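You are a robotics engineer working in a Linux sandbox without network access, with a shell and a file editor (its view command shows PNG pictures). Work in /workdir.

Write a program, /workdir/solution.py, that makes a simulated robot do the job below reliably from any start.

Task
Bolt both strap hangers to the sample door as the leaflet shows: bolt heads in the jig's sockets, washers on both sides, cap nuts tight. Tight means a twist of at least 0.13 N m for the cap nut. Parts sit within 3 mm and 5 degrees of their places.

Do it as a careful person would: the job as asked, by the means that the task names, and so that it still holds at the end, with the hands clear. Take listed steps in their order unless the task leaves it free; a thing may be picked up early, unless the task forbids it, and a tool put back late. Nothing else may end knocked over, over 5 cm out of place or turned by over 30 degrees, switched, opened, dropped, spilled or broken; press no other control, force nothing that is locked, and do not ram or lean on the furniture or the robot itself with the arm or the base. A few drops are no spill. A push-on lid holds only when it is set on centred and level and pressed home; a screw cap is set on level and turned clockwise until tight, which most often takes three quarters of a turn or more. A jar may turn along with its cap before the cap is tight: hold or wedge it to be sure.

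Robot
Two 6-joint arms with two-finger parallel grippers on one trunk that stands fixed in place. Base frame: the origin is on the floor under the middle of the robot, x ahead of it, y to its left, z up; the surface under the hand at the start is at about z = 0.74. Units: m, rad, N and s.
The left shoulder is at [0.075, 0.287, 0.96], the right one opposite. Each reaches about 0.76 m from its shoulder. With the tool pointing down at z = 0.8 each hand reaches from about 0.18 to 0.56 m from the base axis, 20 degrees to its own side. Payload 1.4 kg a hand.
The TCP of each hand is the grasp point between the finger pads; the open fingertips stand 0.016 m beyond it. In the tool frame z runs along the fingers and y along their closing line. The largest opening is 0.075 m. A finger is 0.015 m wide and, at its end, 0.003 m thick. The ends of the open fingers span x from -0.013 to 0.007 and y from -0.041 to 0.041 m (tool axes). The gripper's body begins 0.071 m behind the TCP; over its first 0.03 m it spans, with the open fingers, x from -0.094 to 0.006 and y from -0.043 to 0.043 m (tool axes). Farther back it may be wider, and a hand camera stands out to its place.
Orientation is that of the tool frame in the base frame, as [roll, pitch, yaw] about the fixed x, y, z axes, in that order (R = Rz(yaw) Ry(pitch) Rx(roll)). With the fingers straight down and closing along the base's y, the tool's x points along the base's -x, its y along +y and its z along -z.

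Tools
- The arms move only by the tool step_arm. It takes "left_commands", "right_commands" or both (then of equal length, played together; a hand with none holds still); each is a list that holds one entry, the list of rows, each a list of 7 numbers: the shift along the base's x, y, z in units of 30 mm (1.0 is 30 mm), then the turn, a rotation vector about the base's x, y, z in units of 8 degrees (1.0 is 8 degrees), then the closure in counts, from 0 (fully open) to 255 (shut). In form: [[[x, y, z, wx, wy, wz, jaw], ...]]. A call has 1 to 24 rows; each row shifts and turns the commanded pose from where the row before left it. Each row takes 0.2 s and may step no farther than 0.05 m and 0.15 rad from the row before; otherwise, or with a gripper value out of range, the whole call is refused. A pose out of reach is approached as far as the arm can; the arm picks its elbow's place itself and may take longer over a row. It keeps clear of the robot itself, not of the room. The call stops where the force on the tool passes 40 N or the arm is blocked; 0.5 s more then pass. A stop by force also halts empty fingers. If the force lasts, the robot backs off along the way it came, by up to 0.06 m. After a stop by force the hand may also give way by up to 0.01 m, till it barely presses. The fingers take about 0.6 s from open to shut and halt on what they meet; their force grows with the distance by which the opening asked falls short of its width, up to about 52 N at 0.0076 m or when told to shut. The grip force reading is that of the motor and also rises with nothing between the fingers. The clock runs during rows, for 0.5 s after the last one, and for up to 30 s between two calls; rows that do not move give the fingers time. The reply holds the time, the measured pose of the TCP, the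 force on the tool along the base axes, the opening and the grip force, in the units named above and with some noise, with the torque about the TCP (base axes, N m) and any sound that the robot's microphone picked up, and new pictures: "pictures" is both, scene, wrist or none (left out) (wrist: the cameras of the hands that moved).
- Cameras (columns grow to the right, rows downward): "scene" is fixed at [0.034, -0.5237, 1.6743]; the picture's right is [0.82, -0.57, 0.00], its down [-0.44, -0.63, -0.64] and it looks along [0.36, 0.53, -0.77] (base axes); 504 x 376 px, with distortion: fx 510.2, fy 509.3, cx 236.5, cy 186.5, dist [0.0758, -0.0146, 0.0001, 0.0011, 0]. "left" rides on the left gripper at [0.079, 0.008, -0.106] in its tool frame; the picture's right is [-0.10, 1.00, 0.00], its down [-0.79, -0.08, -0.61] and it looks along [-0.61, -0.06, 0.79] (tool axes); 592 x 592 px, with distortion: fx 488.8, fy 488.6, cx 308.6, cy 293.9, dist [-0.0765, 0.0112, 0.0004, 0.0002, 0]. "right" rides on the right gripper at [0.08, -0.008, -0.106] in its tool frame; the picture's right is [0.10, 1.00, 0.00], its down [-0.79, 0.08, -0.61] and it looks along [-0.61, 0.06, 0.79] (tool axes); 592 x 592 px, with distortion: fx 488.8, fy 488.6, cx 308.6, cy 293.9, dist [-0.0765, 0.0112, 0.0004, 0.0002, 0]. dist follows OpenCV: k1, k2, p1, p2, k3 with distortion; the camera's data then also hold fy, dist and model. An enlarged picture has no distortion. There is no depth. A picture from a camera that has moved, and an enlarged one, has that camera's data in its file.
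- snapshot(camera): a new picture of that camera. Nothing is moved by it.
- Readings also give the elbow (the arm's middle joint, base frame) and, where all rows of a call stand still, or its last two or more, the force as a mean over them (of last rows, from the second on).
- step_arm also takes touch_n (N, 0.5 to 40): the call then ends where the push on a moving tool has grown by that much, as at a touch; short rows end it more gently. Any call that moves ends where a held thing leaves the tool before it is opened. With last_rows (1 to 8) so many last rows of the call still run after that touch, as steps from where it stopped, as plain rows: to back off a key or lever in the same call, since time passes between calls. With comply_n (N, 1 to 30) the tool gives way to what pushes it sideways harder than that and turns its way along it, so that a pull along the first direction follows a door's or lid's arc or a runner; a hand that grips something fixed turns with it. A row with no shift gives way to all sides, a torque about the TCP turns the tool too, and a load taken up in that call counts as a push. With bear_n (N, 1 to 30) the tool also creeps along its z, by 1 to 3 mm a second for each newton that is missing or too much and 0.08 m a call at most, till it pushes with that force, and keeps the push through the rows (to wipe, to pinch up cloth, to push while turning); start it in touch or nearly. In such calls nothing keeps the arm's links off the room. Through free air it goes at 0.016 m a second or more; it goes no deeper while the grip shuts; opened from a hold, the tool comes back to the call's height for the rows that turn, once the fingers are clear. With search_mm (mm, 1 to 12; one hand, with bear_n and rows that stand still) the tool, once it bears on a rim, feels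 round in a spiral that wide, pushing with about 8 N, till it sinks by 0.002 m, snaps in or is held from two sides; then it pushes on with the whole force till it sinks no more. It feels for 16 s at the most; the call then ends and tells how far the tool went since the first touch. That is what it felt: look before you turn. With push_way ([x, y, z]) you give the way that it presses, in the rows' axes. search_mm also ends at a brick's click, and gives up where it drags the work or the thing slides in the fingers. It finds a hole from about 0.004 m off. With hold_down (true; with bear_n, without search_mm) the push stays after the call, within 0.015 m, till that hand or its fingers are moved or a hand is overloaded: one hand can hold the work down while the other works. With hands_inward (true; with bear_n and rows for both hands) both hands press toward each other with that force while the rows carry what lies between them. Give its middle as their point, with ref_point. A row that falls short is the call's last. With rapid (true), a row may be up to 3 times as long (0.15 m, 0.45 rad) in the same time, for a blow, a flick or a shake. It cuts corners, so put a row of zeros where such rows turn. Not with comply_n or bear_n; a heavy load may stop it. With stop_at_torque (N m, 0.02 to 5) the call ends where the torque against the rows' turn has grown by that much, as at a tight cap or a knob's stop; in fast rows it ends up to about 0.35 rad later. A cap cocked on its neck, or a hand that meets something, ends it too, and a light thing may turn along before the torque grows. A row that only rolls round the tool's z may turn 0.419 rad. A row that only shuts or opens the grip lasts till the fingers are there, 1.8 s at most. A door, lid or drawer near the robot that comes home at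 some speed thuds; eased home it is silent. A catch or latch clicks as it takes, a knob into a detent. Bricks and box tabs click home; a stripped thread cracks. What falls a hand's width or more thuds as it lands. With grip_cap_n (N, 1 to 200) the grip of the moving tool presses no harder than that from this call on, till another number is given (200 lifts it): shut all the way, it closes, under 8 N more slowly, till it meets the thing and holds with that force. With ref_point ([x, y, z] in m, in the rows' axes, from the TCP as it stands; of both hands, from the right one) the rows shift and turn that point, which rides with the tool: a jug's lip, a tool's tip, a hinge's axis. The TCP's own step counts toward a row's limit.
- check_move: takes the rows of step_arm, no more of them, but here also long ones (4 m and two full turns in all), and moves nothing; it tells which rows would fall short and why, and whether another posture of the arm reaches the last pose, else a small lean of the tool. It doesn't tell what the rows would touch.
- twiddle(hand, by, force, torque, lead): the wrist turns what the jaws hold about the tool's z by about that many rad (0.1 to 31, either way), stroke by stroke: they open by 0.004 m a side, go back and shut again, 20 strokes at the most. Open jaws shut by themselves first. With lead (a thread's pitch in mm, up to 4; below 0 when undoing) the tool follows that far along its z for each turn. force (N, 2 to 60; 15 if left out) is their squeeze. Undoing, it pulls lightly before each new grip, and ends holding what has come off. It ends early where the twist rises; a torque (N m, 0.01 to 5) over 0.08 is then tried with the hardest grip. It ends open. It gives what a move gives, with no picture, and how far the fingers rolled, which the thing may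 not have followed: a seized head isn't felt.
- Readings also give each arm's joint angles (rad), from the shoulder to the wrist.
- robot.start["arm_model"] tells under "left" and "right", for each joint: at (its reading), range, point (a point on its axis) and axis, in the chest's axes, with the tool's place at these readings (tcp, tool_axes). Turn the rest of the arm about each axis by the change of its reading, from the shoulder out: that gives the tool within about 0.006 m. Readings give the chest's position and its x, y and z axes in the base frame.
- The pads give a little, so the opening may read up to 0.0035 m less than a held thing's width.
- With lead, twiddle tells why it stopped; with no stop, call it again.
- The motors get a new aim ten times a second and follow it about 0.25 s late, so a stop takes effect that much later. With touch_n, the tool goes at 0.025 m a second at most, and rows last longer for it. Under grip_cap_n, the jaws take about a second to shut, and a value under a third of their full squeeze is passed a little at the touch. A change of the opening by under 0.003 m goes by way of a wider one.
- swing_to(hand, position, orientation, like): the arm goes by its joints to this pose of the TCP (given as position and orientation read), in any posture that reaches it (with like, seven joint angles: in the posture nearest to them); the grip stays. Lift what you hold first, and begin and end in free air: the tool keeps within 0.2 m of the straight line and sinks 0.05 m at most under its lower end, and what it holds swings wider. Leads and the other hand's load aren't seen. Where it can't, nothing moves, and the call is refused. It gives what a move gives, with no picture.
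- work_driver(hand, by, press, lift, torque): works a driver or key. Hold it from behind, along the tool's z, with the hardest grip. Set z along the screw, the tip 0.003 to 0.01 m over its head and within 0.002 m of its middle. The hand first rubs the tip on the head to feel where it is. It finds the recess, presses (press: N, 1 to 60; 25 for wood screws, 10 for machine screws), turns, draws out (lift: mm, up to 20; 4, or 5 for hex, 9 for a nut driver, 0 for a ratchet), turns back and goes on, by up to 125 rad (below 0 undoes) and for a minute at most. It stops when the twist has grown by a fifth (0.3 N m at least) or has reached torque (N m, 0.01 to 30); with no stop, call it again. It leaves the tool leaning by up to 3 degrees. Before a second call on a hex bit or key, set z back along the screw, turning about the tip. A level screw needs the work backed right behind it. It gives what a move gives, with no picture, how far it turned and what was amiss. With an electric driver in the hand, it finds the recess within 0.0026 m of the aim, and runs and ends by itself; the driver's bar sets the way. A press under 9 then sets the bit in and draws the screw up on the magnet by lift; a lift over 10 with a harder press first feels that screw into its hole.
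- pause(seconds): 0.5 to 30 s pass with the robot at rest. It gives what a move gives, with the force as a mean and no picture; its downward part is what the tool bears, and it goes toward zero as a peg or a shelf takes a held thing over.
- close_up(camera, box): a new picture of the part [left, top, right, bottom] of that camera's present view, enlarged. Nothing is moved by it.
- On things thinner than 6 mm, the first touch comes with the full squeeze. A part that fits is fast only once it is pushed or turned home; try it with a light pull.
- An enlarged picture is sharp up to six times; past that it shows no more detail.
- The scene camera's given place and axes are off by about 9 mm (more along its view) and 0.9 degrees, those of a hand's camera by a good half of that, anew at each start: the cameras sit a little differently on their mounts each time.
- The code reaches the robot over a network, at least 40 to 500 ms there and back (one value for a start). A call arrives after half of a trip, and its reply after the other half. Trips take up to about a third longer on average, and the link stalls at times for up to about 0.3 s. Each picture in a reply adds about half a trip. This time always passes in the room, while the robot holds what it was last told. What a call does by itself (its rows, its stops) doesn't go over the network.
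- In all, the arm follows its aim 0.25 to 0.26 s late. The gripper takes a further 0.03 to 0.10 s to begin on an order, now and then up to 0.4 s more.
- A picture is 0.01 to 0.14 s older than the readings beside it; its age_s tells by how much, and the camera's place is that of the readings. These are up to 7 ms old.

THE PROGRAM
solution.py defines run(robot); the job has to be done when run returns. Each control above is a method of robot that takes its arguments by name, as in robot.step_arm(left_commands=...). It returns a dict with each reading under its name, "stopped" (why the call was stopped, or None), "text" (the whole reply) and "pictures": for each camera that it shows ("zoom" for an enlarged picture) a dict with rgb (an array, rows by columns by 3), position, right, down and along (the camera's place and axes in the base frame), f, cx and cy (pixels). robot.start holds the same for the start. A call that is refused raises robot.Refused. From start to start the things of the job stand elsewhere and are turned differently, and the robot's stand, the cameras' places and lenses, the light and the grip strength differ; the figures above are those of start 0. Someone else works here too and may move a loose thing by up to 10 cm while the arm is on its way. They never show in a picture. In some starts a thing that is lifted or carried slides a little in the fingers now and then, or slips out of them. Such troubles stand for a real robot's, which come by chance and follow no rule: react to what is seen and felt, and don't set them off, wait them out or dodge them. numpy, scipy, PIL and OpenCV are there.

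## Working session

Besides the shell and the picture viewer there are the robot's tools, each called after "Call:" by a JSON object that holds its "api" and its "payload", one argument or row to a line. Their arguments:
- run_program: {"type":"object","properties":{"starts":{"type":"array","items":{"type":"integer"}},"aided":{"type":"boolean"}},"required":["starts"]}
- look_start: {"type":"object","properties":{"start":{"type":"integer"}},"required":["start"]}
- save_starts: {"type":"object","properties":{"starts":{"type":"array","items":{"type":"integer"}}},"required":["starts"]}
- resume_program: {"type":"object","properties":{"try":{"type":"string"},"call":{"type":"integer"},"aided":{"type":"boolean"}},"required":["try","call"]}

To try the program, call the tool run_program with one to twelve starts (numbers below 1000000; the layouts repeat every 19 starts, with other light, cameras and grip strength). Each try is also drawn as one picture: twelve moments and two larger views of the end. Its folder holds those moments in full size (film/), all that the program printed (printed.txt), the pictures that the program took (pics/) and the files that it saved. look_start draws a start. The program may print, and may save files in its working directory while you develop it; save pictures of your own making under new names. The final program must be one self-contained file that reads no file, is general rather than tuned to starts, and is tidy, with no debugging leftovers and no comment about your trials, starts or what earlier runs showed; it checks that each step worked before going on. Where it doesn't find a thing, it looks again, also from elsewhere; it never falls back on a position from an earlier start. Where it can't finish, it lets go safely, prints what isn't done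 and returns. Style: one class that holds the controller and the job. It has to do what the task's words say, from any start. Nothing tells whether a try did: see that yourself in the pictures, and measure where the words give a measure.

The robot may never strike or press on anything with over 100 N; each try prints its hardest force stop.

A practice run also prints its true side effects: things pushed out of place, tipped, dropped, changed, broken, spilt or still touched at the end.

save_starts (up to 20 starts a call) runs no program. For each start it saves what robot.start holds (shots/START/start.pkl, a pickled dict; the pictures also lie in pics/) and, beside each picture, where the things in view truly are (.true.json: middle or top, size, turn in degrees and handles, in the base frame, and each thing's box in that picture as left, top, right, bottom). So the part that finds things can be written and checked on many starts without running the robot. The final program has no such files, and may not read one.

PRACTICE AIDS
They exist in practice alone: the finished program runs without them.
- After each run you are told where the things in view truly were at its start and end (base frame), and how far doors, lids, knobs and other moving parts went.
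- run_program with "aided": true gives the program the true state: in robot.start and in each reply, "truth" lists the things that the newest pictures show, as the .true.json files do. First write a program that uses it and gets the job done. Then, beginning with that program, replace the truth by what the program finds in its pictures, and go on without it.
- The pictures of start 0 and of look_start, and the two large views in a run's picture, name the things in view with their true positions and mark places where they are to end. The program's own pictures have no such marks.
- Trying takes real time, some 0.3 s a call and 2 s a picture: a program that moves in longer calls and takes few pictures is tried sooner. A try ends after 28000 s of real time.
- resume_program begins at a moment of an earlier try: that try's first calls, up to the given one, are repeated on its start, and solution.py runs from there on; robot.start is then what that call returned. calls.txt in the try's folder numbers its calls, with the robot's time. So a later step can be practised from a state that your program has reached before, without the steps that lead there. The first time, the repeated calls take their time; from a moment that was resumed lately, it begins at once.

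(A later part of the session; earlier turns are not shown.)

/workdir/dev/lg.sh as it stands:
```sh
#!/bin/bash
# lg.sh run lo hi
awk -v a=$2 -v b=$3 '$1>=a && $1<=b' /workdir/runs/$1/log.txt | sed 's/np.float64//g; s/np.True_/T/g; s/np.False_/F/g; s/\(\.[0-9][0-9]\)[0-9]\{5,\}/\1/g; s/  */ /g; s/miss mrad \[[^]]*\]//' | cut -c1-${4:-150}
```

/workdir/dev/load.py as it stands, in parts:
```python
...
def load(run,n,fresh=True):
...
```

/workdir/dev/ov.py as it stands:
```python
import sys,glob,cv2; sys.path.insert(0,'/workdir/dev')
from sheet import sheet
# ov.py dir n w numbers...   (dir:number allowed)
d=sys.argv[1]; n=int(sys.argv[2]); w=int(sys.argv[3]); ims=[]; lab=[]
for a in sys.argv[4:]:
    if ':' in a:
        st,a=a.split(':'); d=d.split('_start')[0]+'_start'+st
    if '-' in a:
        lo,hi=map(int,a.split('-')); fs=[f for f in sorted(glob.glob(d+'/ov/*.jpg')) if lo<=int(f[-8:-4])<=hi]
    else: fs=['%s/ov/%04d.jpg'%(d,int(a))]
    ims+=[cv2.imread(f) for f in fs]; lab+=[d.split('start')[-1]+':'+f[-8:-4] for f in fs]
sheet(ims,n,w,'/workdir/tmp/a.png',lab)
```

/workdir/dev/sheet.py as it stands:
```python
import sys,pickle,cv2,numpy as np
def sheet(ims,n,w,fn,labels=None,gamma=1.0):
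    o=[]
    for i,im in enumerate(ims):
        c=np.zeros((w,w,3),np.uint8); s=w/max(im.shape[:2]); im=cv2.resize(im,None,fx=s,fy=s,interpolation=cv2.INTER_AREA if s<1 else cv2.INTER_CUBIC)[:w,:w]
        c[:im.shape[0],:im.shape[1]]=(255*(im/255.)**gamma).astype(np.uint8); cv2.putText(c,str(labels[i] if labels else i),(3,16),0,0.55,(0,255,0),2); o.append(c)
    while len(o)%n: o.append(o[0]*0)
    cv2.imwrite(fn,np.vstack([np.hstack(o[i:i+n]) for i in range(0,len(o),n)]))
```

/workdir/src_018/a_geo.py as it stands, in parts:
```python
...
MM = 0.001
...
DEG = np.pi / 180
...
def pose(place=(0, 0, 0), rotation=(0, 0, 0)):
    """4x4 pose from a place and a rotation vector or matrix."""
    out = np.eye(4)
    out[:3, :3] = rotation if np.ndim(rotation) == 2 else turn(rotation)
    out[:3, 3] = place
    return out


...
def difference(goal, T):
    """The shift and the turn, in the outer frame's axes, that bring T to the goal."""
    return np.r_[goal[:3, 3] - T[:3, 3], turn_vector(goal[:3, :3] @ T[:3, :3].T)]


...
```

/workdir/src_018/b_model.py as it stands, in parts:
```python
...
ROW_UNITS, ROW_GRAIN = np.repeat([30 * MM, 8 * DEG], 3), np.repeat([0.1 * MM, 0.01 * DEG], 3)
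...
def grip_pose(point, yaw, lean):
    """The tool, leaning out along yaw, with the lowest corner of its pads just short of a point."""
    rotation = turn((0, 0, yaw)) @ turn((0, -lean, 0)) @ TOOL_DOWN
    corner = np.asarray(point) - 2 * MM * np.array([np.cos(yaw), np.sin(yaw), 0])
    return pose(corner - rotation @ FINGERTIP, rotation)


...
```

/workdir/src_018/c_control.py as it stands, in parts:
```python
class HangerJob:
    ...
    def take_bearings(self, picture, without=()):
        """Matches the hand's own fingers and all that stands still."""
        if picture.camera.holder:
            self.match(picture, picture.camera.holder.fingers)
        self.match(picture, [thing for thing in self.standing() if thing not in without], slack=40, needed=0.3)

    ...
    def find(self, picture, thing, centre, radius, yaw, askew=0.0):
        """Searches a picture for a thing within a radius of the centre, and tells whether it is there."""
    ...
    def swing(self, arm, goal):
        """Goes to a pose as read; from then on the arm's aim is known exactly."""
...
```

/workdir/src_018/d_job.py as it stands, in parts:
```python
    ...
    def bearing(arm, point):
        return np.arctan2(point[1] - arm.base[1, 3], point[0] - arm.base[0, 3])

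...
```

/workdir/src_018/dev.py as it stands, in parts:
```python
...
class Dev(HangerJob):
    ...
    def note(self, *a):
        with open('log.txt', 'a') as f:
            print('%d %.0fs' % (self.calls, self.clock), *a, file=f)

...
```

View /workdir/runs/018_start44/film.png

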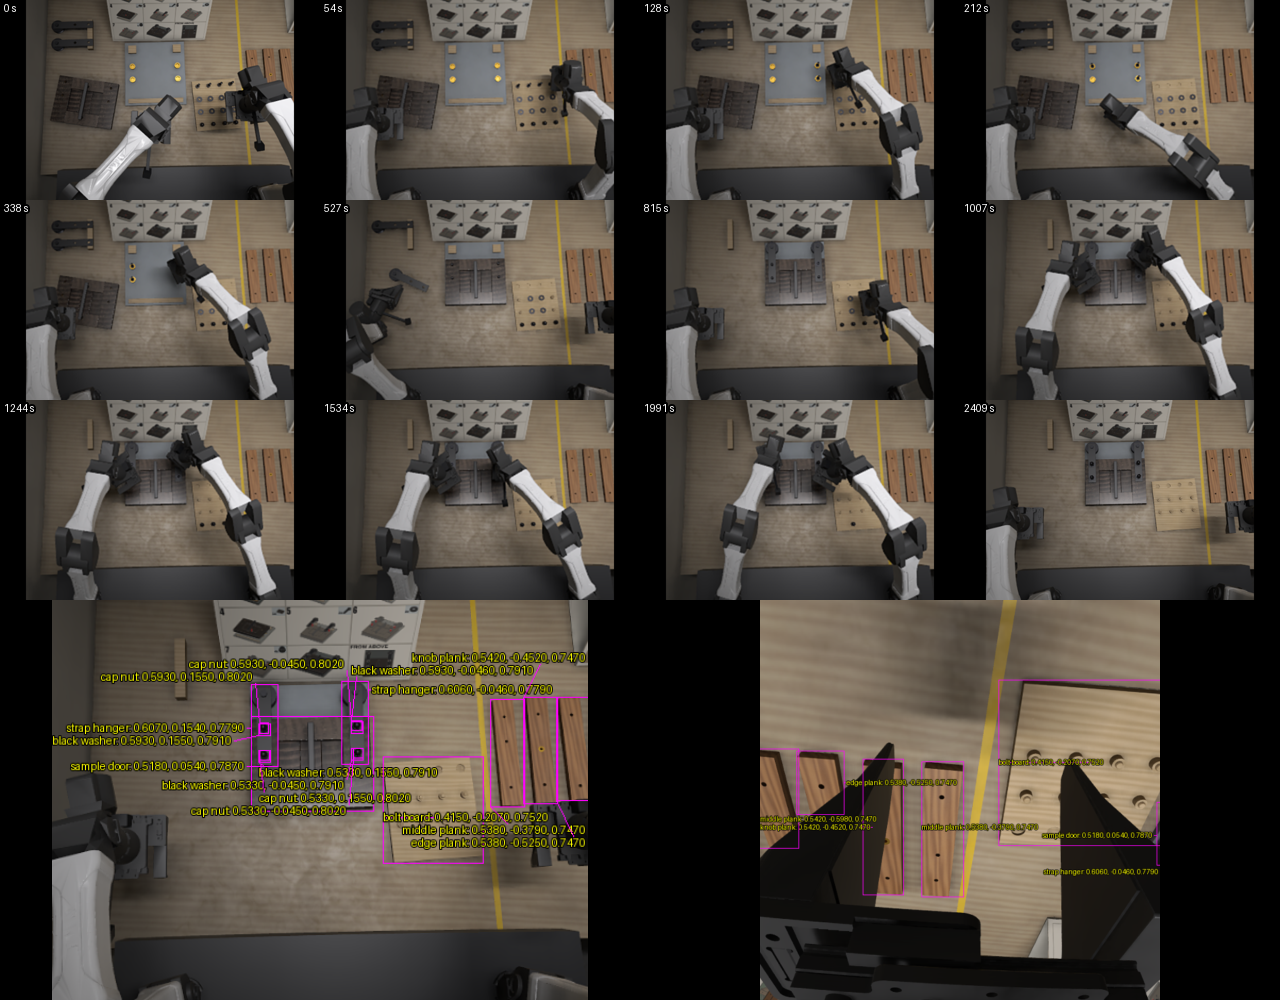

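```bash
cd /workdir && dev/lg.sh 018_start1002 60 104 260 | grep -v pulse; python dev/ov.py runs/018_start1002 4 380 60 70 72 81 82 83 84 87 2>&1 | tail -3
```

```text
60 120s FOUND bolt [495.1 87.95 760.38] tilt 94
60 120s pic 60 left f1887 finger:0.00(no) table:0.91 bolt:0.71[-1.7,-1.2,19.8] bolt:0.61[,-3.4,-10.1,,3.5] bolt:0.72[-0.8,1.3,0.,] bolt:0.25(no) bolt:0.16(no) bolt:0.84(no) bolt:0.41(no) bolt:0.25(no) bolt:0.65[-1.7,-1.,18.9] bolt:0.03(no) bolt:0.74[-0.8,1.4,0
61 139s move left 11  mm [-0.43 0.76 0.03]
61 139s PICK left bolt [495.1 87.95 760.38] 341 35
62 143s move left 19  mm [-1.02 0.33 -4.65]
63 143s pic 63 left f489 finger:0.77 table:0.82 bolt:0.57[,0.1,-2.7,4.7]
64 146s move left 5  mm [-0.33 0.65 -3.59]
65 146s trim 0 [ 0.7 -1.2 3. 0.1 -0. -0.2] -> [ 0.7 -1.2 3. 0.1 -0. -0.2]
65 146s pic 65 left f937 finger:0.86 table:0.79 bolt:0.65[0.,0.6,1.3]
66 148s lower [ 1. 4. -0. -0.6 -0.4 -0.3] gap 24.8 grip 0.0
67 150s lower [-0.5 0.1 0. -0.1 -0.1 -0.3] gap 24.8 grip 0.1
68 152s lower [ 0. 0.2 0.1 0.6 -1.3 -0.1] gap 24.8 grip 0.1
68 152s lower 6.0 got 2.1
69 154s set_jaws [ 0.5 -0.5 -1.1 -0.4 0.6 0.5] gap 8.1 grip 33.3
70 154s pic 70 left f945 finger:0.85 table:0.85 bolt:0.70[-0.7,0.4,0.5]
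71 158s move left 8  mm [-1.93 1.98 -3.65]
72 158s in hand [30.05 -0.23 -4.98] tilt 92.3 tip [ 2.36 -1.35 31.05]
72 158s pic 72 left f948 finger:0.70 table:0.80 bolt:0.76[0.,0.1,0.2]
73 163s move left 20  mm [ 1.02 -0.9 -1.32]
75 163s TEXT follow 32 [-207.01 535.75 -210.97 -219.94 173.22 676.25] clock: 167.5 | left_position: [0.3057, 0.134, 0.9026] | left_orientation: [-2.917, 0.397, 1.76] | left_wrist_force: [5.3, -1.9, -0.1] | left_torque: [-0.12, -0.06, -0.05] | left_finger_gap: 
75 163s SETBACK the left arm was stopped: stopped in row 17 (left hand): the held thing left the tool; the commanded pose is now the measured one
76 169s set_jaws [ 0.6 -3.4 9.5 2.1 -3.8 -22.8] gap 20.3 grip 0.0
77 169s swing left [-4.29 1.83 -2.84 10.74 16.29 12.61] None
78 172s set_jaws [-0.8 0.4 -0.2 -0.3 0.1 -0.6] gap 54.8 grip 0.0
79 172s swing right [-0.72 -0.01 -0.96 0.91 4.29 -0.1 ] None
80 176s move left 13  mm [ 0.22 1.13 -0.24]
81 176s pic 81 left f489 finger:0.89 table:0.84
82 176s pic 82 left f1270 finger:0.00(no) table:0.00(no) bolt:0.28(no) bolt:0.23(no) bolt:0.35(no) bolt:0.83(no) bolt:0.37(no) bolt:0.29(no) bolt:0.34(no) bolt:0.05(no)
83 176s pic 83 left f1276 finger:0.00(no) table:0.00(no) bolt:0.34(no) bolt:0.20(no) bolt:0.23(no) bolt:0.36(no) bolt:0.41(no) bolt:0.35(no) bolt:0.29(no) bolt:0.29(no) bolt:0.14(no)
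84 176s FOUND bolt [385.46 313.42 747.44] tilt 94
84 176s pic 84 left f1296 finger:0.00(no) table:0.84 bolt:0.63[-2.2,-1.7,-1.6] bolt:0.63[-1.3,1.7,2.,] bolt:0.67[2.6,1.4,1.5] bolt:0.67[0.9,1.1,1.7] bolt:0.59[4.1,1.1,1.3] bolt:0.44(no) bolt:0.67[,2.5,-2.,-1.4]
85 201s move left 12  mm [ 0.47 -0.96 -0.22]
85 201s PICK left bolt [385.46 313.42 747.44] 275 35
86 207s move left 24  mm [-1.66 0.07 -0.68]
87 207s pic 87 left f489 finger:0.87 table:0.71 bolt:0.44[,3.7,8.9,37.8]
88 207s TEXT follow 6 [ -68.64 53.37 37.77 -168.52 3.16 -81.56] clock: 209.6 | left_position: [0.3808, 0.2699, 0.7843] | left_orientation: [-3.117, 0.602, 1.695] | left_wrist_force: [0.2, 0.1, 0.8] | left_torque: [0.09, -0.03, 0.02] | left_finger_gap: 0.0248 |
88 207s SETBACK the left arm was stopped: stopped in row 4 (left hand): the force on the tool passed its limit at 40 N (the readings are from after the stop); the commanded pose is now the measured one
89 211s set_jaws [-0.2 -0.1 -0.3 2.9 -0.1 10.2] gap 40.8 grip 0.0 stops so far: 1, the hardest at 40 N
90 214s move left 12  mm [ 0.07 -0.39 0.49] stops so far: 1, the hardest at 40 N
91 214s swing left [-0.83 -1.45 -0.65 -3.27 4.75 -9.93] None
92 217s set_jaws [ 0.4 -0. -3.3 -0.5 -0.7 0.2] gap 70.7 grip 0.0 stops so far: 1, the hardest at 40 N
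93 217s swing right [ 0.18 0.16 -0.34 0.83 0.6 0.19] None
94 223s move left 22  mm [-1.47 0.47 -0.15] stops so far: 1, the hardest at 40 N
95 223s pic 95 left f489 finger:0.87 table:0.79
96 223s pic 96 left f1324 finger:0.00(no) table:0.86 bolt:0.23(no) bolt:0.10(no) bolt:0.16(no) bolt:0.42(no) bolt:0.26(no) bolt:0.32(no) bolt:0.32(no) bolt:0.19(no) bolt:0.17(no)
97 223s pic 97 left f1331 finger:0.00(no) table:0.90 bolt:0.00(no) bolt:0.19(no) bolt:0.20(no) bolt:0.40(no) bolt:0.40(no) bolt:0.25(no) bolt:0.19(no) bolt:0.37(no) bolt:0.19(no)
98 223s pic 98 left f2201 finger:0.91 table:0.53 bolt:0.20(no) bolt:0.83(no) bolt:0.72(no) bolt:0.81(no) bolt:0.50(no) bolt:0.00(no) bolt:0.00(no) bolt:0.20(no) bolt:0.91(no) bolt:0.81(no) bolt:0.91(no) bolt:0.49(no) bolt:0.00(no) bolt:0.00(no) bolt:0.29(no) b
99 223s pic 99 left f2204 finger:0.91 table:0.60 bolt:0.20(no) bolt:0.88(no) bolt:0.85(no) bolt:0.91(no) bolt:0.00(no) bolt:0.00(no) bolt:0.00(no) bolt:0.19(no) bolt:0.86(no) bolt:0.90(no) bolt:0.91(no) bolt:0.00(no) bolt:0.00(no) bolt:0.00(no) bolt:0.17(no) b
100 259s move left 7  mm [0.75 1.32 1.91] stops so far: 1, the hardest at 40 N
101 259s pic 101 left f489 finger:0.88 table:0.81
102 259s pic 102 left f1393 finger:0.00(no) table:0.89 bolt:0.23(no) bolt:0.15(no) bolt:0.22(no) bolt:0.27(no) bolt:0.31(no) bolt:0.36(no) bolt:0.26(no) bolt:0.88(no) bolt:0.00(no)
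103 259s FOUND bolt [280.93 219.59 746.45] tilt 94
103 259s pic 103 left f1400 finger:0.00(no) table:0.89 bolt:0.13(no) bolt:0.02(no) bolt:0.31(no) bolt:0.30(no) bolt:0.58[-1.7,-0.1,1.3] bolt:0.89(no) bolt:0.16(no) bolt:0.17(no)
104 282s move left 7  mm [-1.87 1.96 0.22] stops so far: 1, the hardest at 40 N
104 282s PICK left bolt [280.93 219.59 746.45] 75 35
```

```bash
cd /workdir && dev/lg.sh 018_start1001 36 100 200
```

```text
36 69s move right 16  mm [-0.05 0.41 0.85]
37 69s pic 37 right f489 finger:0.89 table:0.87
38 69s FOUND bolt [ 522.59 -114.65 746.16] tilt 93
38 69s pic 38 right f1743 finger:0.00(no) table:0.87 bolt:0.21(no) bolt:0.29(no) bolt:0.85[2.5,1.3,3.2] bolt:0.21(no) bolt:0.07(no) bolt:0.57[-6.6,2.6,10.6] bolt:0.25(no) bolt:0.10(no) bolt:0.28(no) b
39 87s move right 11  mm [ 0.3 -0.32 -0.55]
39 87s PICK right bolt [ 522.59 -114.65 746.16] 1 45
40 92s move right 18  mm [-0.99 1.17 -0.21]
41 92s pic 41 right f682 finger:0.70 table:0.80 bolt:0.83[-0.5,1.1,-1.2]
42 94s move right 5  mm [-1. 1.46 -0.11]
43 94s pic 43 right f1250 finger:0.72 table:0.76 bolt:0.88[-0.1,0.,-0.2]
44 96s pulse [ 0. 3.6 0. -2.2 16.2 -2. ] -> [ 2.1 0.7 0.2 -2.9 6.7 -0.3]
45 98s pulse [ 0. 3.3 0. 0. 16.1 0. ] -> [-0.2 -0. 0. 0.2 1.4 1. ]
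46 99s pulse [ 0. 3.3 0. 0. 14.5 0. ] -> [-0. -0.3 -0.3 -1. 2.1 -0.4]
47 101s pulse [ 0. 4. 0. 0. 12. -2.1] -> [ 0.7 0.4 0.4 -1.2 0.6 -0.8]
48 102s pulse [ 0. 3.7 0. 0. 12.1 -2.3] -> [ 1.9 -0.2 -0.1 -0.3 1.3 0.3]
49 104s pulse [ 0. 4.3 0. 0. 15.3 -2.1] -> [ 0.6 2.4 -1.7 -1.8 8. -0. ]
50 105s pulse [0. 0. 0. 5.8 8.9 0. ] -> [ 0.1 -0.1 -0. 0.1 0.3 0. ]
51 106s pulse [0. 0. 0. 5.8 8.7 0. ] -> [-0.3 -0.1 -0. 0. -0.2 -0.2]
52 107s pulse [0. 2.3 0. 5.3 8.8 0. ] -> [-0.2 -0. -0. -0. -0.1 -0.1]
53 108s pulse [0. 2.3 0. 5.3 8.8 0. ] -> [0.8 0.2 0. 0.4 2.2 0.6]
53 108s trim 10 [ 0.8 -2.8 -0.8 0. 0.3 -0.3] -> [-0.7 -1.9 -1.3 0.7 0.9 0.3]
54 108s pic 54 right f1238 finger:0.74 table:0.77 bolt:0.88[,0.1,-0.,-0.1]
55 109s pulse [0. 0. 0. 6.2 5.9 0. ] -> [ 0.1 -0.8 0.2 0.2 0.7 -0.1]
56 110s pulse [0. 2.5 0. 5.1 5.7 0. ] -> [-0.1 1.2 -0.7 -0.6 2.3 -0.1]
57 111s pulse [0. 0. 0. 7.2 3.4 0. ] -> [ 0.5 0.3 -1.4 2.8 -0.6 -0.3]
58 112s pulse [0. 0. 0. 6.8 4.3 0. ] -> [ 1.7 -0.4 -0.5 1.2 -0.1 -0.1]
59 113s pulse [0. 0. 0. 6.1 8.5 0. ] -> [ 0.4 -1.2 0.4 -0.1 2.8 -0. ]
60 114s pulse [0. 3.5 0. 4.7 7.6 0. ] -> [-1. 1.2 -0.5 0.1 1.8 0.7]
61 115s pulse [0. 2.3 0. 5.6 5.7 0. ] -> [-1. -0.1 0. -0.1 -0.5 -0.5]
62 116s pulse [0. 2.3 0. 5.6 5.6 0. ] -> [0.9 0.3 0.1 0.3 2.4 0.7]
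63 117s pulse [0. 0. 0. 5.9 4. 1.8] -> [ 1. -0.4 0. -1. 0.9 5. ]
64 118s pulse [0. 2.4 0. 6.4 3.7 0. ] -> [ 1.4 0.5 -0.5 0.8 2.6 1.4]
64 118s trim 10 [-0.9 -1.8 -1.3 0.7 1. 0.3] -> [-1.1 -1.8 -1.7 1. 1.2 0.8]
65 118s pic 65 right f1234 finger:0.78 table:0.79 bolt:0.86[,0.2,-0.,-0.1]
66 120s pulse [ 0. 0. 0. 7.2 2.7 -2.2] -> [ 0.5 -0.7 0.3 -0. 0.4 -0.6]
67 121s pulse [ 0. 2.6 0. 5.9 3.8 -2.2] -> [-1. 0.1 -0. 0.2 0.9 -0.9]
68 122s pulse [ 0. 2.5 0. 5.8 3.1 -2.1] -> [-0.8 -0.2 0. -0.3 -1.4 -2.1]
69 122s pulse [0. 2.7 0. 6.1 3.3 0. ] -> [0.9 0.2 0. 0.2 1.4 0.6]
70 124s pulse [0. 2.5 0. 5.9 3.4 0. ] -> [ 0.4 -0. -0.1 0.1 0.1 0.2]
71 124s pulse [0. 2.6 0. 6. 3.3 0. ] -> [-1.4 -0.1 -0. -0.1 -0.7 -0.8]
72 126s pulse [0. 2.6 0. 6.1 3.4 0. ] -> [ 0.2 -0.1 0.1 0. 0.7 0.1]
73 126s pulse [0. 2.8 0. 5.8 3.5 0. ] -> [-0.2 0.2 0. 0.3 1.2 0.1]
74 127s pulse [0. 2.6 0. 5.4 2.3 0. ] -> [-0.1 -0. 0. -0. -0. -0. ]
75 128s pulse [0. 2.6 0. 5.4 2.3 0. ] -> [-0.6 0.1 -0. 0.1 0.7 0.8]
75 128s trim 10 [-1.3 -1.5 -1.6 0.9 1.2 0.7] -> [-1.2 -1.2 -1.8 1.1 1.2 0.8]
76 130s lower [ 0.6 2.9 -1.9 -0.4 0.2 -1.1] gap 25.2 grip 0.0
77 132s lower [ 1.6 0. -0. -0.3 -0.6 0.7] gap 25.2 grip 0.1
78 133s lower [-0.8 0.3 0.1 0.8 -1.4 -0.1] gap 25.2 grip 0.0
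78 133s lower 10.8 got 0.9
79 135s set_jaws [ 1.1 -4.5 -1.6 -12.8 4.6 -0.3] gap 4.1 grip 0.0
79 135s SETBACK a bolt is not in the hand
80 137s set_jaws [ 0.1 -0. -3.5 -0. 1.3 0. ] gap 75.0 grip 0.1
81 137s swing left [ 0.12 -0.15 -0.24 -1.54 0.65 0.01] None
82 139s set_jaws [-0. 0. -0.1 0. -0. -0. ] gap 20.4 grip 0.1
83 142s move right 14  mm [ 0.07 0.37 -0.88]
84 142s swing right [-1.33 -0.4 -3.18 -4.09 12.62 4.13] None
85 147s move right 14  mm [ 1.25 -0.14 0.97]
86 147s pic 86 right f489 finger:0.88 table:0.86
87 147s FOUND bolt [ 519.5 -115.62 750.24] tilt 97
87 147s pic 87 right f1826 finger:0.85 table:0.86 bolt:0.19(no) bolt:0.63[-1.8,0.3,-3.9] bolt:0.20(no) bolt:0.64[,3.9,2.9,-1.3] bolt:0.22(no) bolt:0.16(no) bolt:0.30(no) bolt:0.23(no) bolt:0.22(no) bo
88 172s move right 9  mm [-0.36 -0.06 -0.15]
88 172s PICK right bolt [ 519.5 -115.62 750.24] -4 45
89 176s move right 18  mm [ 0.05 -0.43 -0.95]
90 176s pic 90 right f676 finger:0.78 table:0.83 bolt:0.85[,1.2,-1.7,1.1]
91 178s move right 5  mm [-0.86 -0.17 -0.54]
92 178s trim 0 [ 0.3 -0. -0.3 0. -0.3 -0.2] -> [ 0.3 -0. -0.3 0. -0.3 -0.2]
92 178s pic 92 right f1250 finger:0.78 table:0.78 bolt:0.80[,0.2,-0.5,0.1]
93 180s lower [ 0.6 10.1 0.3 -9.4 -1.1 -0.4] gap 24.4 grip 0.1
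94 182s lower [ 0.1 5. -0.4 -7.1 -0.7 -0.2] gap 24.4 grip 0.0
95 183s lower [ 0.4 0.1 -0.1 -0.1 -0.3 -0.4] gap 24.4 grip 0.0
95 183s lower 9.3 got 4.8
96 185s set_jaws [ 0.8 0.6 -1.6 1.2 0.4 0.5] gap 8.1 grip 36.6
97 185s pic 97 right f1246 finger:0.68 table:0.79 bolt:0.60(no) bolt:0.61[-0.6,-1.3,0.3] bolt:0.63[-0.6,-1.4,-1.7] bolt:0.54[-0.6,-1.6,-1.2]
98 188s move right 8  mm [-1.85 -1.33 -1.94]
99 188s in hand [-16.79 -0.04 35.86] tilt 91.6 tip [ 1.67 -0.87 30.94]
99 188s pic 99 right f1248 finger:0.64 table:0.85 bolt:0.84[-0.1,-0.2,-0.3]
100 193s move right 18  mm [ 0.03 -0.26 -0.37]
```

View /workdir/tmp/a.png

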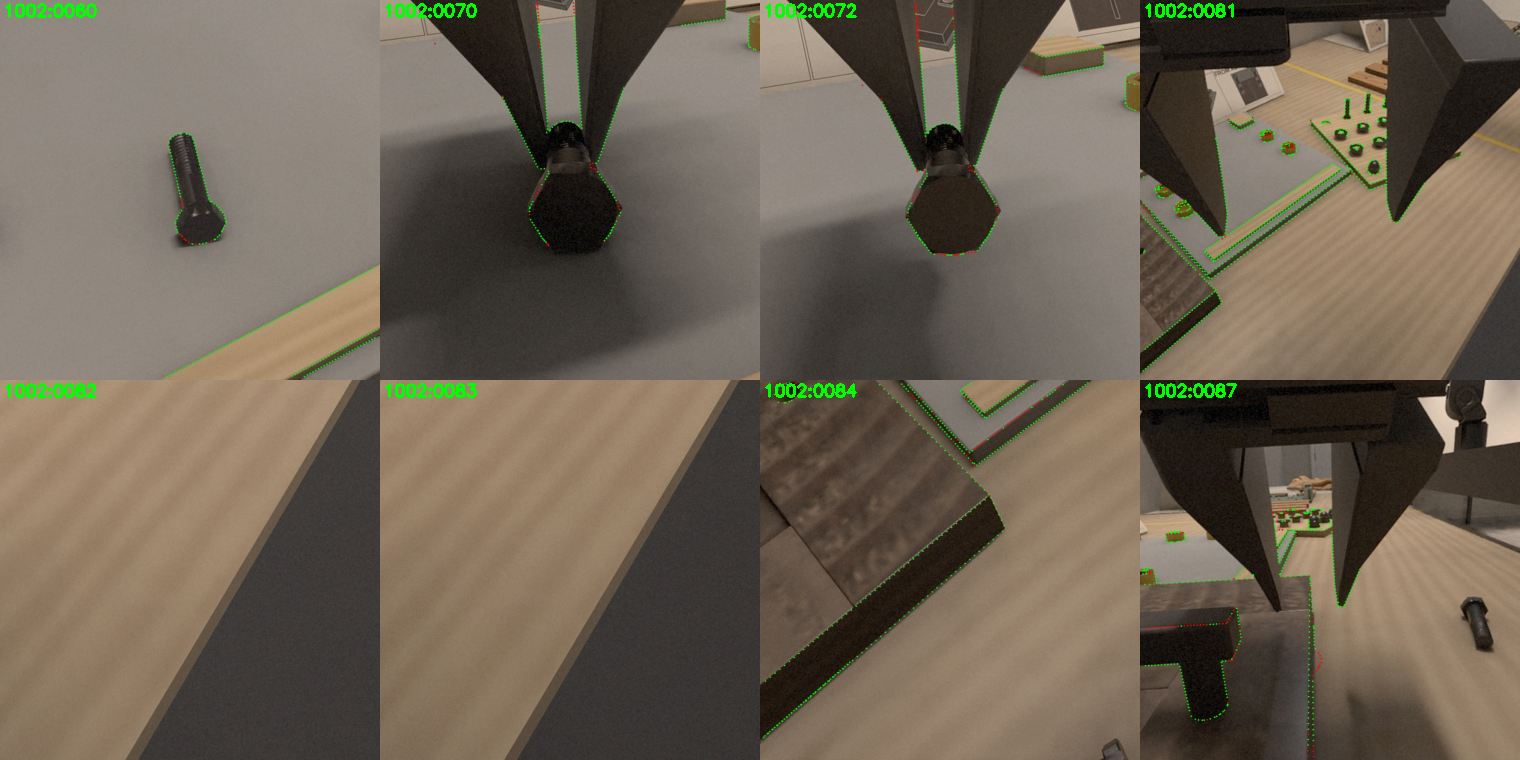

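```bash
cd /workdir && python - <<'P'
import json,glob
for s in range(19):
    th={}
    for f in glob.glob(f'shots/{s}/pics/*.true.json'):
        d=json.load(open(f))
        items=d if isinstance(d,list) else d.get('things',d)
        for t in items:
            n=t.get('name'); m=t.get('middle') or t.get('top')
            th.setdefault(n,set()).add(tuple(m))
    print(s, 'board', th.get('bolt board'), 'nut min', min(th.get('cap nut',[(9,)])), 'bolt max', max(th.get('door bolt',[(0,)])))
P
cp src/scenario.py src/scenario_drop.py
cat > src/scenario.py <<'P'
def scenario(job, start):
    out=[]
    for arm in (job.left, job.right):
        job.swing(arm, arm.rest)
    def check(arm, goal):
        step = difference(goal, arm.aim)
        r = job.robot.check_move(**{arm.name + '_commands': [[np.r_[step / ROW_UNITS, 130].tolist()]]})
        return r
    arm = job.right
    r = check(arm, grip_pose((0.307,-0.25,0.755), 0, 36*DEG)); print({k:v for k,v in r.items() if k!='pictures'})
    r = check(arm, grip_pose((0.407,-0.25,0.755), 0, 36*DEG)); print({k:v for k,v in r.items() if k!='pictures'})
    good = r['text']
    for y in (-0.35,-0.25,-0.12,0.03):
        for off in (-30,0,30):
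            line=[]
            for lean in (15,27,36,45):
                lo, hi = 0.16, 0.44
                for _ in range(6):
                    x=(lo+hi)/2
                    p=np.array([x,y,0.75])
                    r=check(arm, grip_pose(p, job.bearing(arm,p)+off*DEG, lean*DEG))
                    out.append((x,y,off,lean,r['text']))
                    if r['text'].split('clock')[0][:60]==good.split('clock')[0][:60] and len(r['text'])<len(good)+8: hi=x
                    else: lo=x
                line.append(round(hi,3))
            job.note('LIMIT', y, off, line)
    pickle.dump(out, open('probe.pkl','wb'))
P
```

```text
Traceback (most recent call last):
  File "<stdin>", line 9, in <module>
TypeError: 'NoneType' object is not iterable
```

Call:
{"api": "run_program", "payload": {
  "starts": [51]
}}

```text
start 51: the program ran to its end; ended at 32 s after 292 calls; force stops 0; side effects: none; picture: runs/019_start51/film.png
truly, at the start (base frame, m): sample door middle [0.456, 0.358, 0.77], turned -93.0 degrees; strap hanger middle [0.706, 0.406, 0.756], turned -11.0 degrees; strap hanger middle [0.789, 0.39, 0.756], turned -11.0 degrees; door bolt middle [0.509, -0.156, 0.77], turned -101.0 degrees; black washer middle [0.451, -0.141, 0.762], turned -105.0 degrees; black washer middle [0.398, -0.127, 0.762], turned -105.0 degrees; door bolt middle [0.496, -0.203, 0.77], turned -114.0 degrees; black washer middle [0.438, -0.187, 0.762], turned -105.0 degrees; black washer middle [0.385, -0.173, 0.762], turned -105.0 degrees; door bolt middle [0.484, -0.249, 0.77], turned -91.0 degrees; black washer middle [0.426, -0.234, 0.762], turned -105.0 degrees; black washer middle [0.373, -0.219, 0.762], turned -105.0 degrees; door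 bolt middle [0.472, -0.295, 0.77], turned -107.0 degrees; black washer middle [0.414, -0.28, 0.762], turned -105.0 degrees; black washer middle [0.361, -0.266, 0.762], turned -105.0 degrees; cap nut middle [0.344, -0.112, 0.762], turned -105.0 degrees
truly, at the end (base frame, m): sample door middle [0.456, 0.358, 0.77], turned -93.0 degrees; strap hanger middle [0.706, 0.406, 0.756], turned -11.0 degrees; strap hanger middle [0.789, 0.39, 0.756], turned -11.0 degrees; door bolt middle [0.509, -0.156, 0.77], turned -101.0 degrees; black washer middle [0.451, -0.141, 0.762], turned -105.0 degrees; black washer middle [0.398, -0.127, 0.762], turned -105.0 degrees; door bolt middle [0.496, -0.203, 0.77], turned -114.0 degrees; black washer middle [0.438, -0.187, 0.762], turned -105.0 degrees; black washer middle [0.385, -0.173, 0.762], turned -105.0 degrees; door bolt middle [0.484, -0.249, 0.77], turned -91.0 degrees; black washer middle [0.426, -0.234, 0.762], turned -105.0 degrees; black washer middle [0.373, -0.219, 0.762], turned -105.0 degrees; door bolt middle [0.472, -0.295, 0.77], turned -107.0 degrees; black washer middle [0.414, -0.28, 0.762], turned -105.0 degrees; black washer middle [0.361, -0.266, 0.762], turned -105.0 degrees; cap nut middle [0.344, -0.112, 0.762], turned -105.0 degrees
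{'stopped': None, 'text': "right hand would fall short: row 1 (row 1: the arm would meet the robot's body; short by 0.045 m and 0.122 rad; no clear posture reaches the last pose from here; it does with the tool turned by [-0.297, 0.367, -0.209] rad about the base axes)", 'right hand would fall short': "row 1 (row 1: the arm would meet the robot's body; short by 0.045 m and 0.122 rad; no clear posture reaches the last pose from here; it does with the tool turned by [-0.297, 0.367, -0.209] rad about the base axes)"}
{'stopped': None, 'text': 'every row is in reach', 'every row is in reach': ''}
calls 2 clock 0.0 real 56 cpu 1
```

```bash
cd /workdir && grep LIMIT runs/019_start51/log.txt; python - <<'P'
import pickle,re,collections
o=pickle.load(open('runs/019_start51/probe.pkl','rb'))
print(collections.Counter(re.sub(r'[-\d.]+','#',t)[:130] for *_,t in o))
P
ls shots/3/pics; head -c 600 shots/3/pics/*scene.true.json
```

```text
2 0s LIMIT -0.35 -30 [0.265, 0.291, 0.304, 0.318]
2 0s LIMIT -0.35 0 [0.291, 0.313, 0.326, 0.339]
2 0s LIMIT -0.35 30 [0.287, 0.309, 0.322, 0.335]
2 0s LIMIT -0.25 -30 [0.287, 0.313, 0.326, 0.339]
2 0s LIMIT -0.25 0 [0.291, 0.313, 0.326, 0.339]
2 0s LIMIT -0.25 30 [0.256, 0.278, 0.291, 0.304]
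2 0s LIMIT -0.12 -30 [0.291, 0.318, 0.331, 0.344]
2 0s LIMIT -0.12 0 [0.261, 0.287, 0.304, 0.318]
2 0s LIMIT -0.12 30 [0.234, 0.234, 0.239, 0.243]
2 0s LIMIT 0.03 -30 [0.282, 0.304, 0.318, 0.331]
2 0s LIMIT 0.03 0 [0.23, 0.243, 0.261, 0.278]
2 0s LIMIT 0.03 30 [0.234, 0.23, 0.23, 0.23]
Counter({'every row is in reach': 157, "right hand would fall short: row # (row #: the arm would meet the robot's body; short by # m and # rad; no clear posture reaches t": 98, "right hand would fall short: row # (row #: the arm would meet the robot's body; short by # m and # rad; another posture of the arm": 33})
000_left.json
000_left.png
000_left.true.json
000_right.json
000_right.png
000_right.true.json
000_scene.json
000_scene.png
000_scene.true.json
{"time_s": 0.0, "things": [{"name": "sample door", "centre": [0.503, 0.385, 0.77], "size": [0.26, 0.2, 0.06], "yaw": -85.0, "tilt": 0, "foot_top_z": [0.74, 0.8]}, {"name": "strap hanger", "centre": [0.675, 0.391, 0.756], "size": [0.056, 0.188, 0.033], "yaw": 7.0, "tilt": 0, "foot_top_z": [0.74, 0.773], "box": [239, 91, 267, 114]}, {"name": "strap hanger", "centre": [0.759, 0.401, 0.756], "size": [0.056, 0.188, 0.033], "yaw": 7.0, "tilt": 0, "foot_top_z": [0.74, 0.773], "box": [261, 85, 300, 117]}, {"name": "door bolt", "centre": [0.604, -0.142, 0.77], "size": [0.014, 0.017, 0.044], "yaw": -84.
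```

```bash
cd /workdir && cat dev/load.py; grep -E "FOUND" runs/018_start46/log.txt runs/018_start100?/log.txt | cut -c1-150; sed -n 1,406p src/a_geo.py | grep -n "^def " 
```

```text
import sys,glob; sys.path.insert(0,'/workdir/dev')
from job import *
import job as J
from sheet import sheet
def load(run,n,fresh=True):
    st,p=pickle.load(open('/workdir/runs/%s/ov/%04d.pkl'%(run,n),'rb'))
    j=HangerJob.__new__(HangerJob); vars(j).update(st); p.rgb=(p.rgb if p.rgb.ndim==3 else cv2.imdecode(p.rgb,1)).astype(np.float32)
    for a in (j.left,j.right):
        if isinstance(a.load,float): a.load=(a.load,np.zeros(3))
    for t in j.things:
        for k,v in dict(last=None,run=None,searches=0,fitted=False).items(): vars(t).setdefault(k,v)
    if fresh:
        for t in j.things: t.solids=J.SHAPES.get(t.kind,t.solids)
    return j,p
def show(j,p,things,s=1.5):
    m=outline(p,j.scene(p.camera,things))
    if not len(m.owner): return overlay(p,[],s)
    o,st=edge_candidates(p,m,4)
    return overlay(p,[(m,((np.abs(o)<np.maximum(1.5,0.2*m.scale)[:,None])&(st>.3)).any(1))],s)
def crop(j,p,im,point,half,s):
    u=project(p,apply(inverse(j.where(p.camera)),point))
    if p.camera.holder: u=p.size-1-u
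    return cv2.getRectSubPix(np.ascontiguousarray(im),(2*half,2*half),tuple(((u+.5)*s-.5).round()))
runs/018_start46/log.txt:324 589s FOUND hanger [512.54 309.06 762.  ] tilt 0
runs/018_start46/log.txt:346 640s FOUND hanger [281.13  -5.51 748.18] tilt 9
runs/018_start46/log.txt:414 770s FOUND hanger [507.57 308.45 761.99] tilt 0
runs/018_start46/log.txt:576 1070s FOUND washer [240.99   1.85 740.16] tilt 0
runs/018_start1000/log.txt:41 86s FOUND bolt [ 566.89 -153.59  749.41] tilt 6
runs/018_start1001/log.txt:38 69s FOUND bolt [ 522.59 -114.65  746.16] tilt 93
runs/018_start1001/log.txt:87 147s FOUND bolt [ 519.5  -115.62  750.24] tilt 97
runs/018_start1001/log.txt:112 215s FOUND bolt [346.98  24.47 740.01] tilt 0
runs/018_start1002/log.txt:60 120s FOUND bolt [495.1   87.95 760.38] tilt 94
runs/018_start1002/log.txt:84 176s FOUND bolt [385.46 313.42 747.44] tilt 94
runs/018_start1002/log.txt:103 259s FOUND bolt [280.93 219.59 746.45] tilt 94
runs/018_start1002/log.txt:142 355s FOUND bolt [346.62  47.29 747.4 ] tilt 94
runs/018_start1002/log.txt:169 418s FOUND bolt [349.94  31.17 740.  ] tilt 0
25:def turn(vector):
30:def turn_vector(matrix):
34:def pose(place=(0, 0, 0), rotation=(0, 0, 0)):
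42:def flat(x=0.0, y=0.0, z=0.0, yaw=0.0):
47:def inverse(T):
51:def apply(T, points):
55:def shifted(T, by):
59:def raised(T, by):
63:def difference(goal, T):
68:def advanced(T, by):
72:def yaw_of(T):
76:def tilt_of(T):
80:def wrap(angle, period=2 * np.pi):
84:def norm(vectors):
88:def twist_map(T):
97:def apart(found, distance, count):
106:def eased(rows):
111:def spread(across, up, tilt, yaw):
118:def solid(corners, colour=None, holes=(), outlined=True):
138:def box(xs, ys, zs, *args, **options):
142:def lathe(profile, *args, at=(0, 0), sides=28, **options):
150:def hexagon(profile, *args, at=(0, 0), faces=(), **options):
158:def visible_edges(piece, eye):
165:def span(piece, eye, rays, grown=0.0):
173:def hit(piece, eye, rays):
185:def cast(scene, rays):
207:def read_picture(data):
223:def project(picture, points):
228:def rays_through(picture, pixels):
232:def in_frame(picture, pixels, margin=4):
236:def sample(image, pixels):
242:def contrast(first, second):
246:def warmth(colour):
250:def subset(record, chosen):
254:def edge_points(picture, piece, T, spacing=5.0, most=200):
269:def outline(picture, scene):
299:def edge_candidates(picture, marks, reach, count=4):
320:def rough_match(picture, marks, covariance, slack):
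353:def fine_match(marks, offsets, strengths, covariance, present, widths):
375:def match_limits(picture, points):
386:def relief(rgb, valid, width):
395:def likeness(image, valid, pattern):
```

```bash
cd /workdir && python - <<'P'
import json,glob
for s in range(19):
    th={}
    for f in glob.glob(f'shots/{s}/pics/*.true.json'):
        for t in json.load(open(f))['things']:
            th.setdefault(t['name'],set()).add(tuple(t.get('centre') or t.get('top'))+(t.get('yaw'),))
    print(s, 'board', th.get('bolt board'), 'nut min', min(th.get('cap nut',[(9,)]))[:2], 'bolt max', max(th.get('door bolt',[(0,)]))[:2], 'hanger', max(th.get('strap hanger',[(0,)])), 'door', th.get('sample door'))
P
```

```text
0 board None nut min (0.411, -0.164) bolt max (0.601, -0.279) hanger (0.782, 0.379, 0.756, 1.0) door {(0.398, 0.349, 0.77, -89.0)}
1 board None nut min (0.398, -0.141) bolt max (0.59, -0.253) hanger (0.764, 0.384, 0.756, -4.0) door {(0.406, 0.348, 0.77, -103.0)}
2 board None nut min (0.328, -0.151) bolt max (0.519, -0.266) hanger (0.795, 0.424, 0.756, 3.0) door {(0.446, 0.341, 0.77, -97.0)}
3 board None nut min (0.434, -0.147) bolt max (0.608, -0.286) hanger (0.759, 0.401, 0.756, 7.0) door {(0.503, 0.385, 0.77, -85.0)}
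4 board None nut min (0.407, -0.157) bolt max (0.577, -0.16) hanger (0.785, 0.403, 0.756, 12.0) door {(0.529, 0.354, 0.77, -92.0)}
5 board None nut min (0.376, -0.141) bolt max (0.558, -0.27) hanger (0.794, 0.386, 0.756, -3.0) door {(0.517, 0.341, 0.77, -96.0)}
6 board None nut min (0.327, -0.14) bolt max (0.504, -0.275) hanger (0.792, 0.424, 0.756, 1.0) door {(0.438, 0.361, 0.77, -100.0)}
7 board None nut min (0.417, -0.127) bolt max (0.594, -0.261) hanger (0.768, 0.399, 0.756, 4.0) door {(0.433, 0.361, 0.77, -101.0)}
8 board None nut min (0.36, -0.17) bolt max (0.555, -0.28) hanger (0.788, 0.397, 0.756, -4.0) door {(0.401, 0.366, 0.77, -93.0)}
9 board None nut min (0.424, -0.164) bolt max (0.597, -0.304) hanger (0.791, 0.401, 0.756, 0.0) door {(0.434, 0.332, 0.77, -72.0)}
10 board None nut min (0.465, -0.127) bolt max (0.629, -0.173) hanger (0.796, 0.414, 0.756, 11.0) door {(0.515, 0.326, 0.77, -87.0)}
11 board None nut min (0.396, -0.148) bolt max (0.565, -0.158) hanger (0.777, 0.39, 0.756, -16.0) door {(0.494, 0.374, 0.77, -96.0)}
12 board None nut min (0.4, -0.146) bolt max (0.57, -0.147) hanger (0.806, 0.423, 0.756, 23.0) door {(0.451, 0.345, 0.77, -97.0)}
13 board None nut min (0.344, -0.112) bolt max (0.509, -0.156) hanger (0.789, 0.39, 0.756, -11.0) door {(0.456, 0.358, 0.77, -93.0)}
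14 board None nut min (0.389, -0.1) bolt max (0.548, -0.158) hanger (0.799, 0.42, 0.756, 22.0) door {(0.476, 0.332, 0.77, -88.0)}
15 board None nut min (0.4, -0.122) bolt max (0.568, -0.148) hanger (0.765, 0.409, 0.756, 13.0) door {(0.505, 0.39, 0.77, -90.0)}
16 board None nut min (0.346, -0.124) bolt max (0.521, -0.262) hanger (0.751, 0.387, 0.756, 0.0) door {(0.459, 0.363, 0.77, -104.0)}
17 board None nut min (0.454, -0.113) bolt max (0.617, -0.161) hanger (0.78, 0.415, 0.756, 15.0) door {(0.399, 0.353, 0.77, -110.0)}
18 board None nut min (0.388, -0.132) bolt max (0.554, -0.168) hanger (0.758, 0.387, 0.756, 2.0) door {(0.448, 0.357, 0.77, -97.0)}
```

```bash
cd /workdir && dev/lg.sh 018_start46 560 600 170 | grep -v pulse; cat > tmp/t1.py <<'P'
import sys; sys.path.insert(0,'dev')
from load import *
for run,n,kind,at in [('018_start46',576,'washer',(241,2,740)),('018_start1000',41,'bolt',(567,-153,749)),('018_start1001',38,'bolt',(503,-114,746)),('018_start1001',87,'bolt',(503,-114,746)),('018_start1001',112,'bolt',(347,24,740)),('018_start1002',60,'bolt',(515,82,760)),('018_start1002',84,'bolt',(385,295,747)),('018_start1002',103,'bolt',(285,239,746)),('018_start1002',142,'bolt',(335,33,747)),('018_start51',620,'nut',(307,-250,752))]:
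    j,p=load(run,n)
    part=[t for t in j.things if t.kind==kind and t.pose is None][0]
    j.take_bearings(p)
    res=[]
    m=j.match
    def match(pic,g,*a):
        pic.weights=np.zeros(1)
        s=m(pic,g,*a); 
        if s: res.append((round(s,1),len(pic.weights),round(pic.weights.mean(),2)))
        return s
    j.match=match
    ok=j.find(p,part,np.array(at)*MM,30*MM,0,2)
    print(run,n,kind,ok,None if part.pose is None else part.pose[:3,3]/MM,sorted(res)[::-1][:4],flush=True)
P
python tmp/t1.py 2>&1 | sed 's/np.float64//g'
```

```text
560 1038s lower [ 1.2 -0.2 -0.5 1.1 0. 0.2] gap 23.8 grip 35.9
561 1039s lower [ 3.5 3.5 -6. 5.4 0.7 -0.4] gap 23.8 grip 36.3
561 1039s lower 13.5 got 8.3
562 1041s set_jaws [-3.8 -1.3 -1. 2.1 6.5 -2. ] gap 38.9 grip 0.1
563 1043s move right 6  mm [1.76 1.44 2.13]
564 1043s RESULT washer [(58.73), False] [ 3.76 -3.28 0.01 0.01 -0. 0.52]
564 1043s PICK left washer [338.26 28.43 740.33] -44 15
564 1043s pic 564 right f1045 finger:0.69 table:0.67 washer:0.85[-5.2,-0.6,-0.3]
565 1049s move right 20  mm [1.12 0.5 0.43]
566 1054s move left 19  mm [-1.84 -0.11 -0.55]
567 1054s SETBACK a washer is not where it was
567 1054s pic 567 left f628 finger:0.82 table:0.53 washer:0.00(no)
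568 1057s set_jaws [-1.6 0.3 -0.1 0.4 -0.4 0.3] gap 57.1 grip 0.1
569 1060s move left 11  mm [1.29 0.02 0.61]
570 1060s swing left [-0.09 0.75 -1.16 2.75 3.02 -5.35] None
571 1062s set_jaws [-0.8 -0.6 1.2 -0.4 0. 0.9] gap 54.7 grip 0.0
572 1062s swing right [-1.09 0.07 -1.14 1.06 4.65 -1.78] None
573 1067s move left 14  mm [ 0.47 -0.27 -0.8 ]
574 1070s move right 13  mm [ 1.63 1.28 -1.51]
575 1070s pic 575 right f489 finger:0.90 table:0.79
576 1070s FOUND washer [240.99 1.85 740.16] tilt 0
576 1070s PICK left washer [240.99 1.85 740.16] -59 15
576 1070s pic 576 right f1482 finger:0.00(no) table:0.00(no) washer:0.89[0.4,0.3,0.,]
577 1078s move right 13  mm [-0.37 0.91 -2.8 ]
578 1083s move left 19  mm [-1.11 1.7 -0.21]
579 1083s pic 579 left f632 finger:0.88 table:0.90 washer:0.81[-0.1,-0.,-0.1]
580 1086s move left 5  mm [-1.07 2.32 -1.94]
581 1086s pic 581 left f1015 finger:0.67 table:0.00(no) washer:0.73[-0.9,0.2,0.1]
582 1088s trim 1 [-0.3 -2.2 0.8 -0.2 -0. -0.3] -> [ 0.1 -0.8 0.9 0.2 -0.2 -0. ]
583 1088s trim 0 [ 0.2 -0.3 0.5 0.3 -0.2 -0.1] -> [ 0.2 -0.3 0.5 0.3 -0.2 -0.1]
583 1088s pic 583 left f1007 finger:0.67 table:0.00(no) washer:0.74[,0.7,-0.2,0.1]
584 1090s lower [-1.6 19.4 -0.3 0.3 1.4 0. ] gap 41.3 grip 0.0
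585 1092s lower [ 2.1 0.4 -2.4 3.1 0.2 0.6] gap 41.3 grip 0.0
586 1094s lower [ 0.1 -0. -0. 0. -1.5 0.1] gap 41.3 grip 0.0
586 1094s lower 8.5 got 6.1
587 1096s set_jaws [ 0.9 -0.3 0. 0.3 0.1 0.6] gap 22.1 grip 22.2
588 1096s pic 588 left f1006 finger:0.53 table:0.00(no) washer:0.63(no) washer:0.63[,0.,-0.3,0.1] washer:0.63[,0.,-0.4,0.7] washer:0.64[,0.,-0.5,0.9]
589 1099s move left 8  mm [ 0.1 0.37 -0.66]
590 1099s in hand [ 6.05 0.04 17.33] tilt 0.8 tip [0.36 1.19 1.05]
590 1099s pic 590 left f1007 finger:0.85 table:0.00(no) washer:0.74[,0.,-0.1,0.2]
591 1105s move left 20  mm [-2. -1.96 -2.31]
592 1109s move right 17  mm [ 0.55 -0.74 -0.89]
593 1109s pic 593 right f489 finger:0.88 table:0.73
594 1109s pic 594 left f489 finger:0.71 table:0.67 washer:0.82[-0.,-0.,,0.1]
595 1109s pic 595 right f1962 finger:0.89 table:0.85 washer:0.71
596 1114s move left 6  mm [ 0.41 -1.53 1.65]
597 1114s pic 597 left f1007 finger:0.53 table:0.54 washer:0.72[-0.,-0.,0.]
598 1114s pic 598 right f2006 finger:0.89 table:0.78 washer:0.74
018_start46 576 washer True [240.98   1.82 740.22] [((39.0), 108, (0.88))]
018_start1000 41 bolt True [ 558.54 -157.08  764.3 ] [((7.7), 58, (0.65)), ((5.0), 74, (0.59))]
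018_start1001 38 bolt True [ 522.6  -114.55  746.16] [((31.6), 96, (0.85)), ((30.8), 99, (0.83)), ((7.5), 82, (0.61)), ((4.6), 83, (0.58))]
018_start1001 87 bolt True [ 519.2  -115.89  750.63] [((12.5), 108, (0.64))]
018_start1001 112 bolt True [346.22  23.33 741.53] [((30.4), 89, (0.86)), ((10.3), 88, (0.64)), ((9.8), 84, (0.64))]
018_start1002 60 bolt True [495.28  87.87 760.21] [((19.5), 89, (0.74)), ((18.9), 90, (0.73)), ((15.3), 57, (0.79)), ((12.7), 78, (0.68))]
018_start1002 84 bolt True [384.51 319.3  747.43] [((9.9), 30, (0.85)), ((7.6), 34, (0.74)), ((5.1), 38, (0.66)), ((1.9), 18, (0.62))]
018_start1002 103 bolt True [282.02 218.73 743.38] [((13.8), 100, (0.66)), ((9.5), 107, (0.61)), ((2.1), 108, (0.54))]
018_start1002 142 bolt True [346.57  47.18 748.33] [((26.7), 98, (0.79)), ((2.1), 82, (0.55))]
018_start51 620 nut True [ 305.42 -251.24  754.5 ] [((7.9), 71, (0.63)), ((7.9), 70, (0.63))]
```

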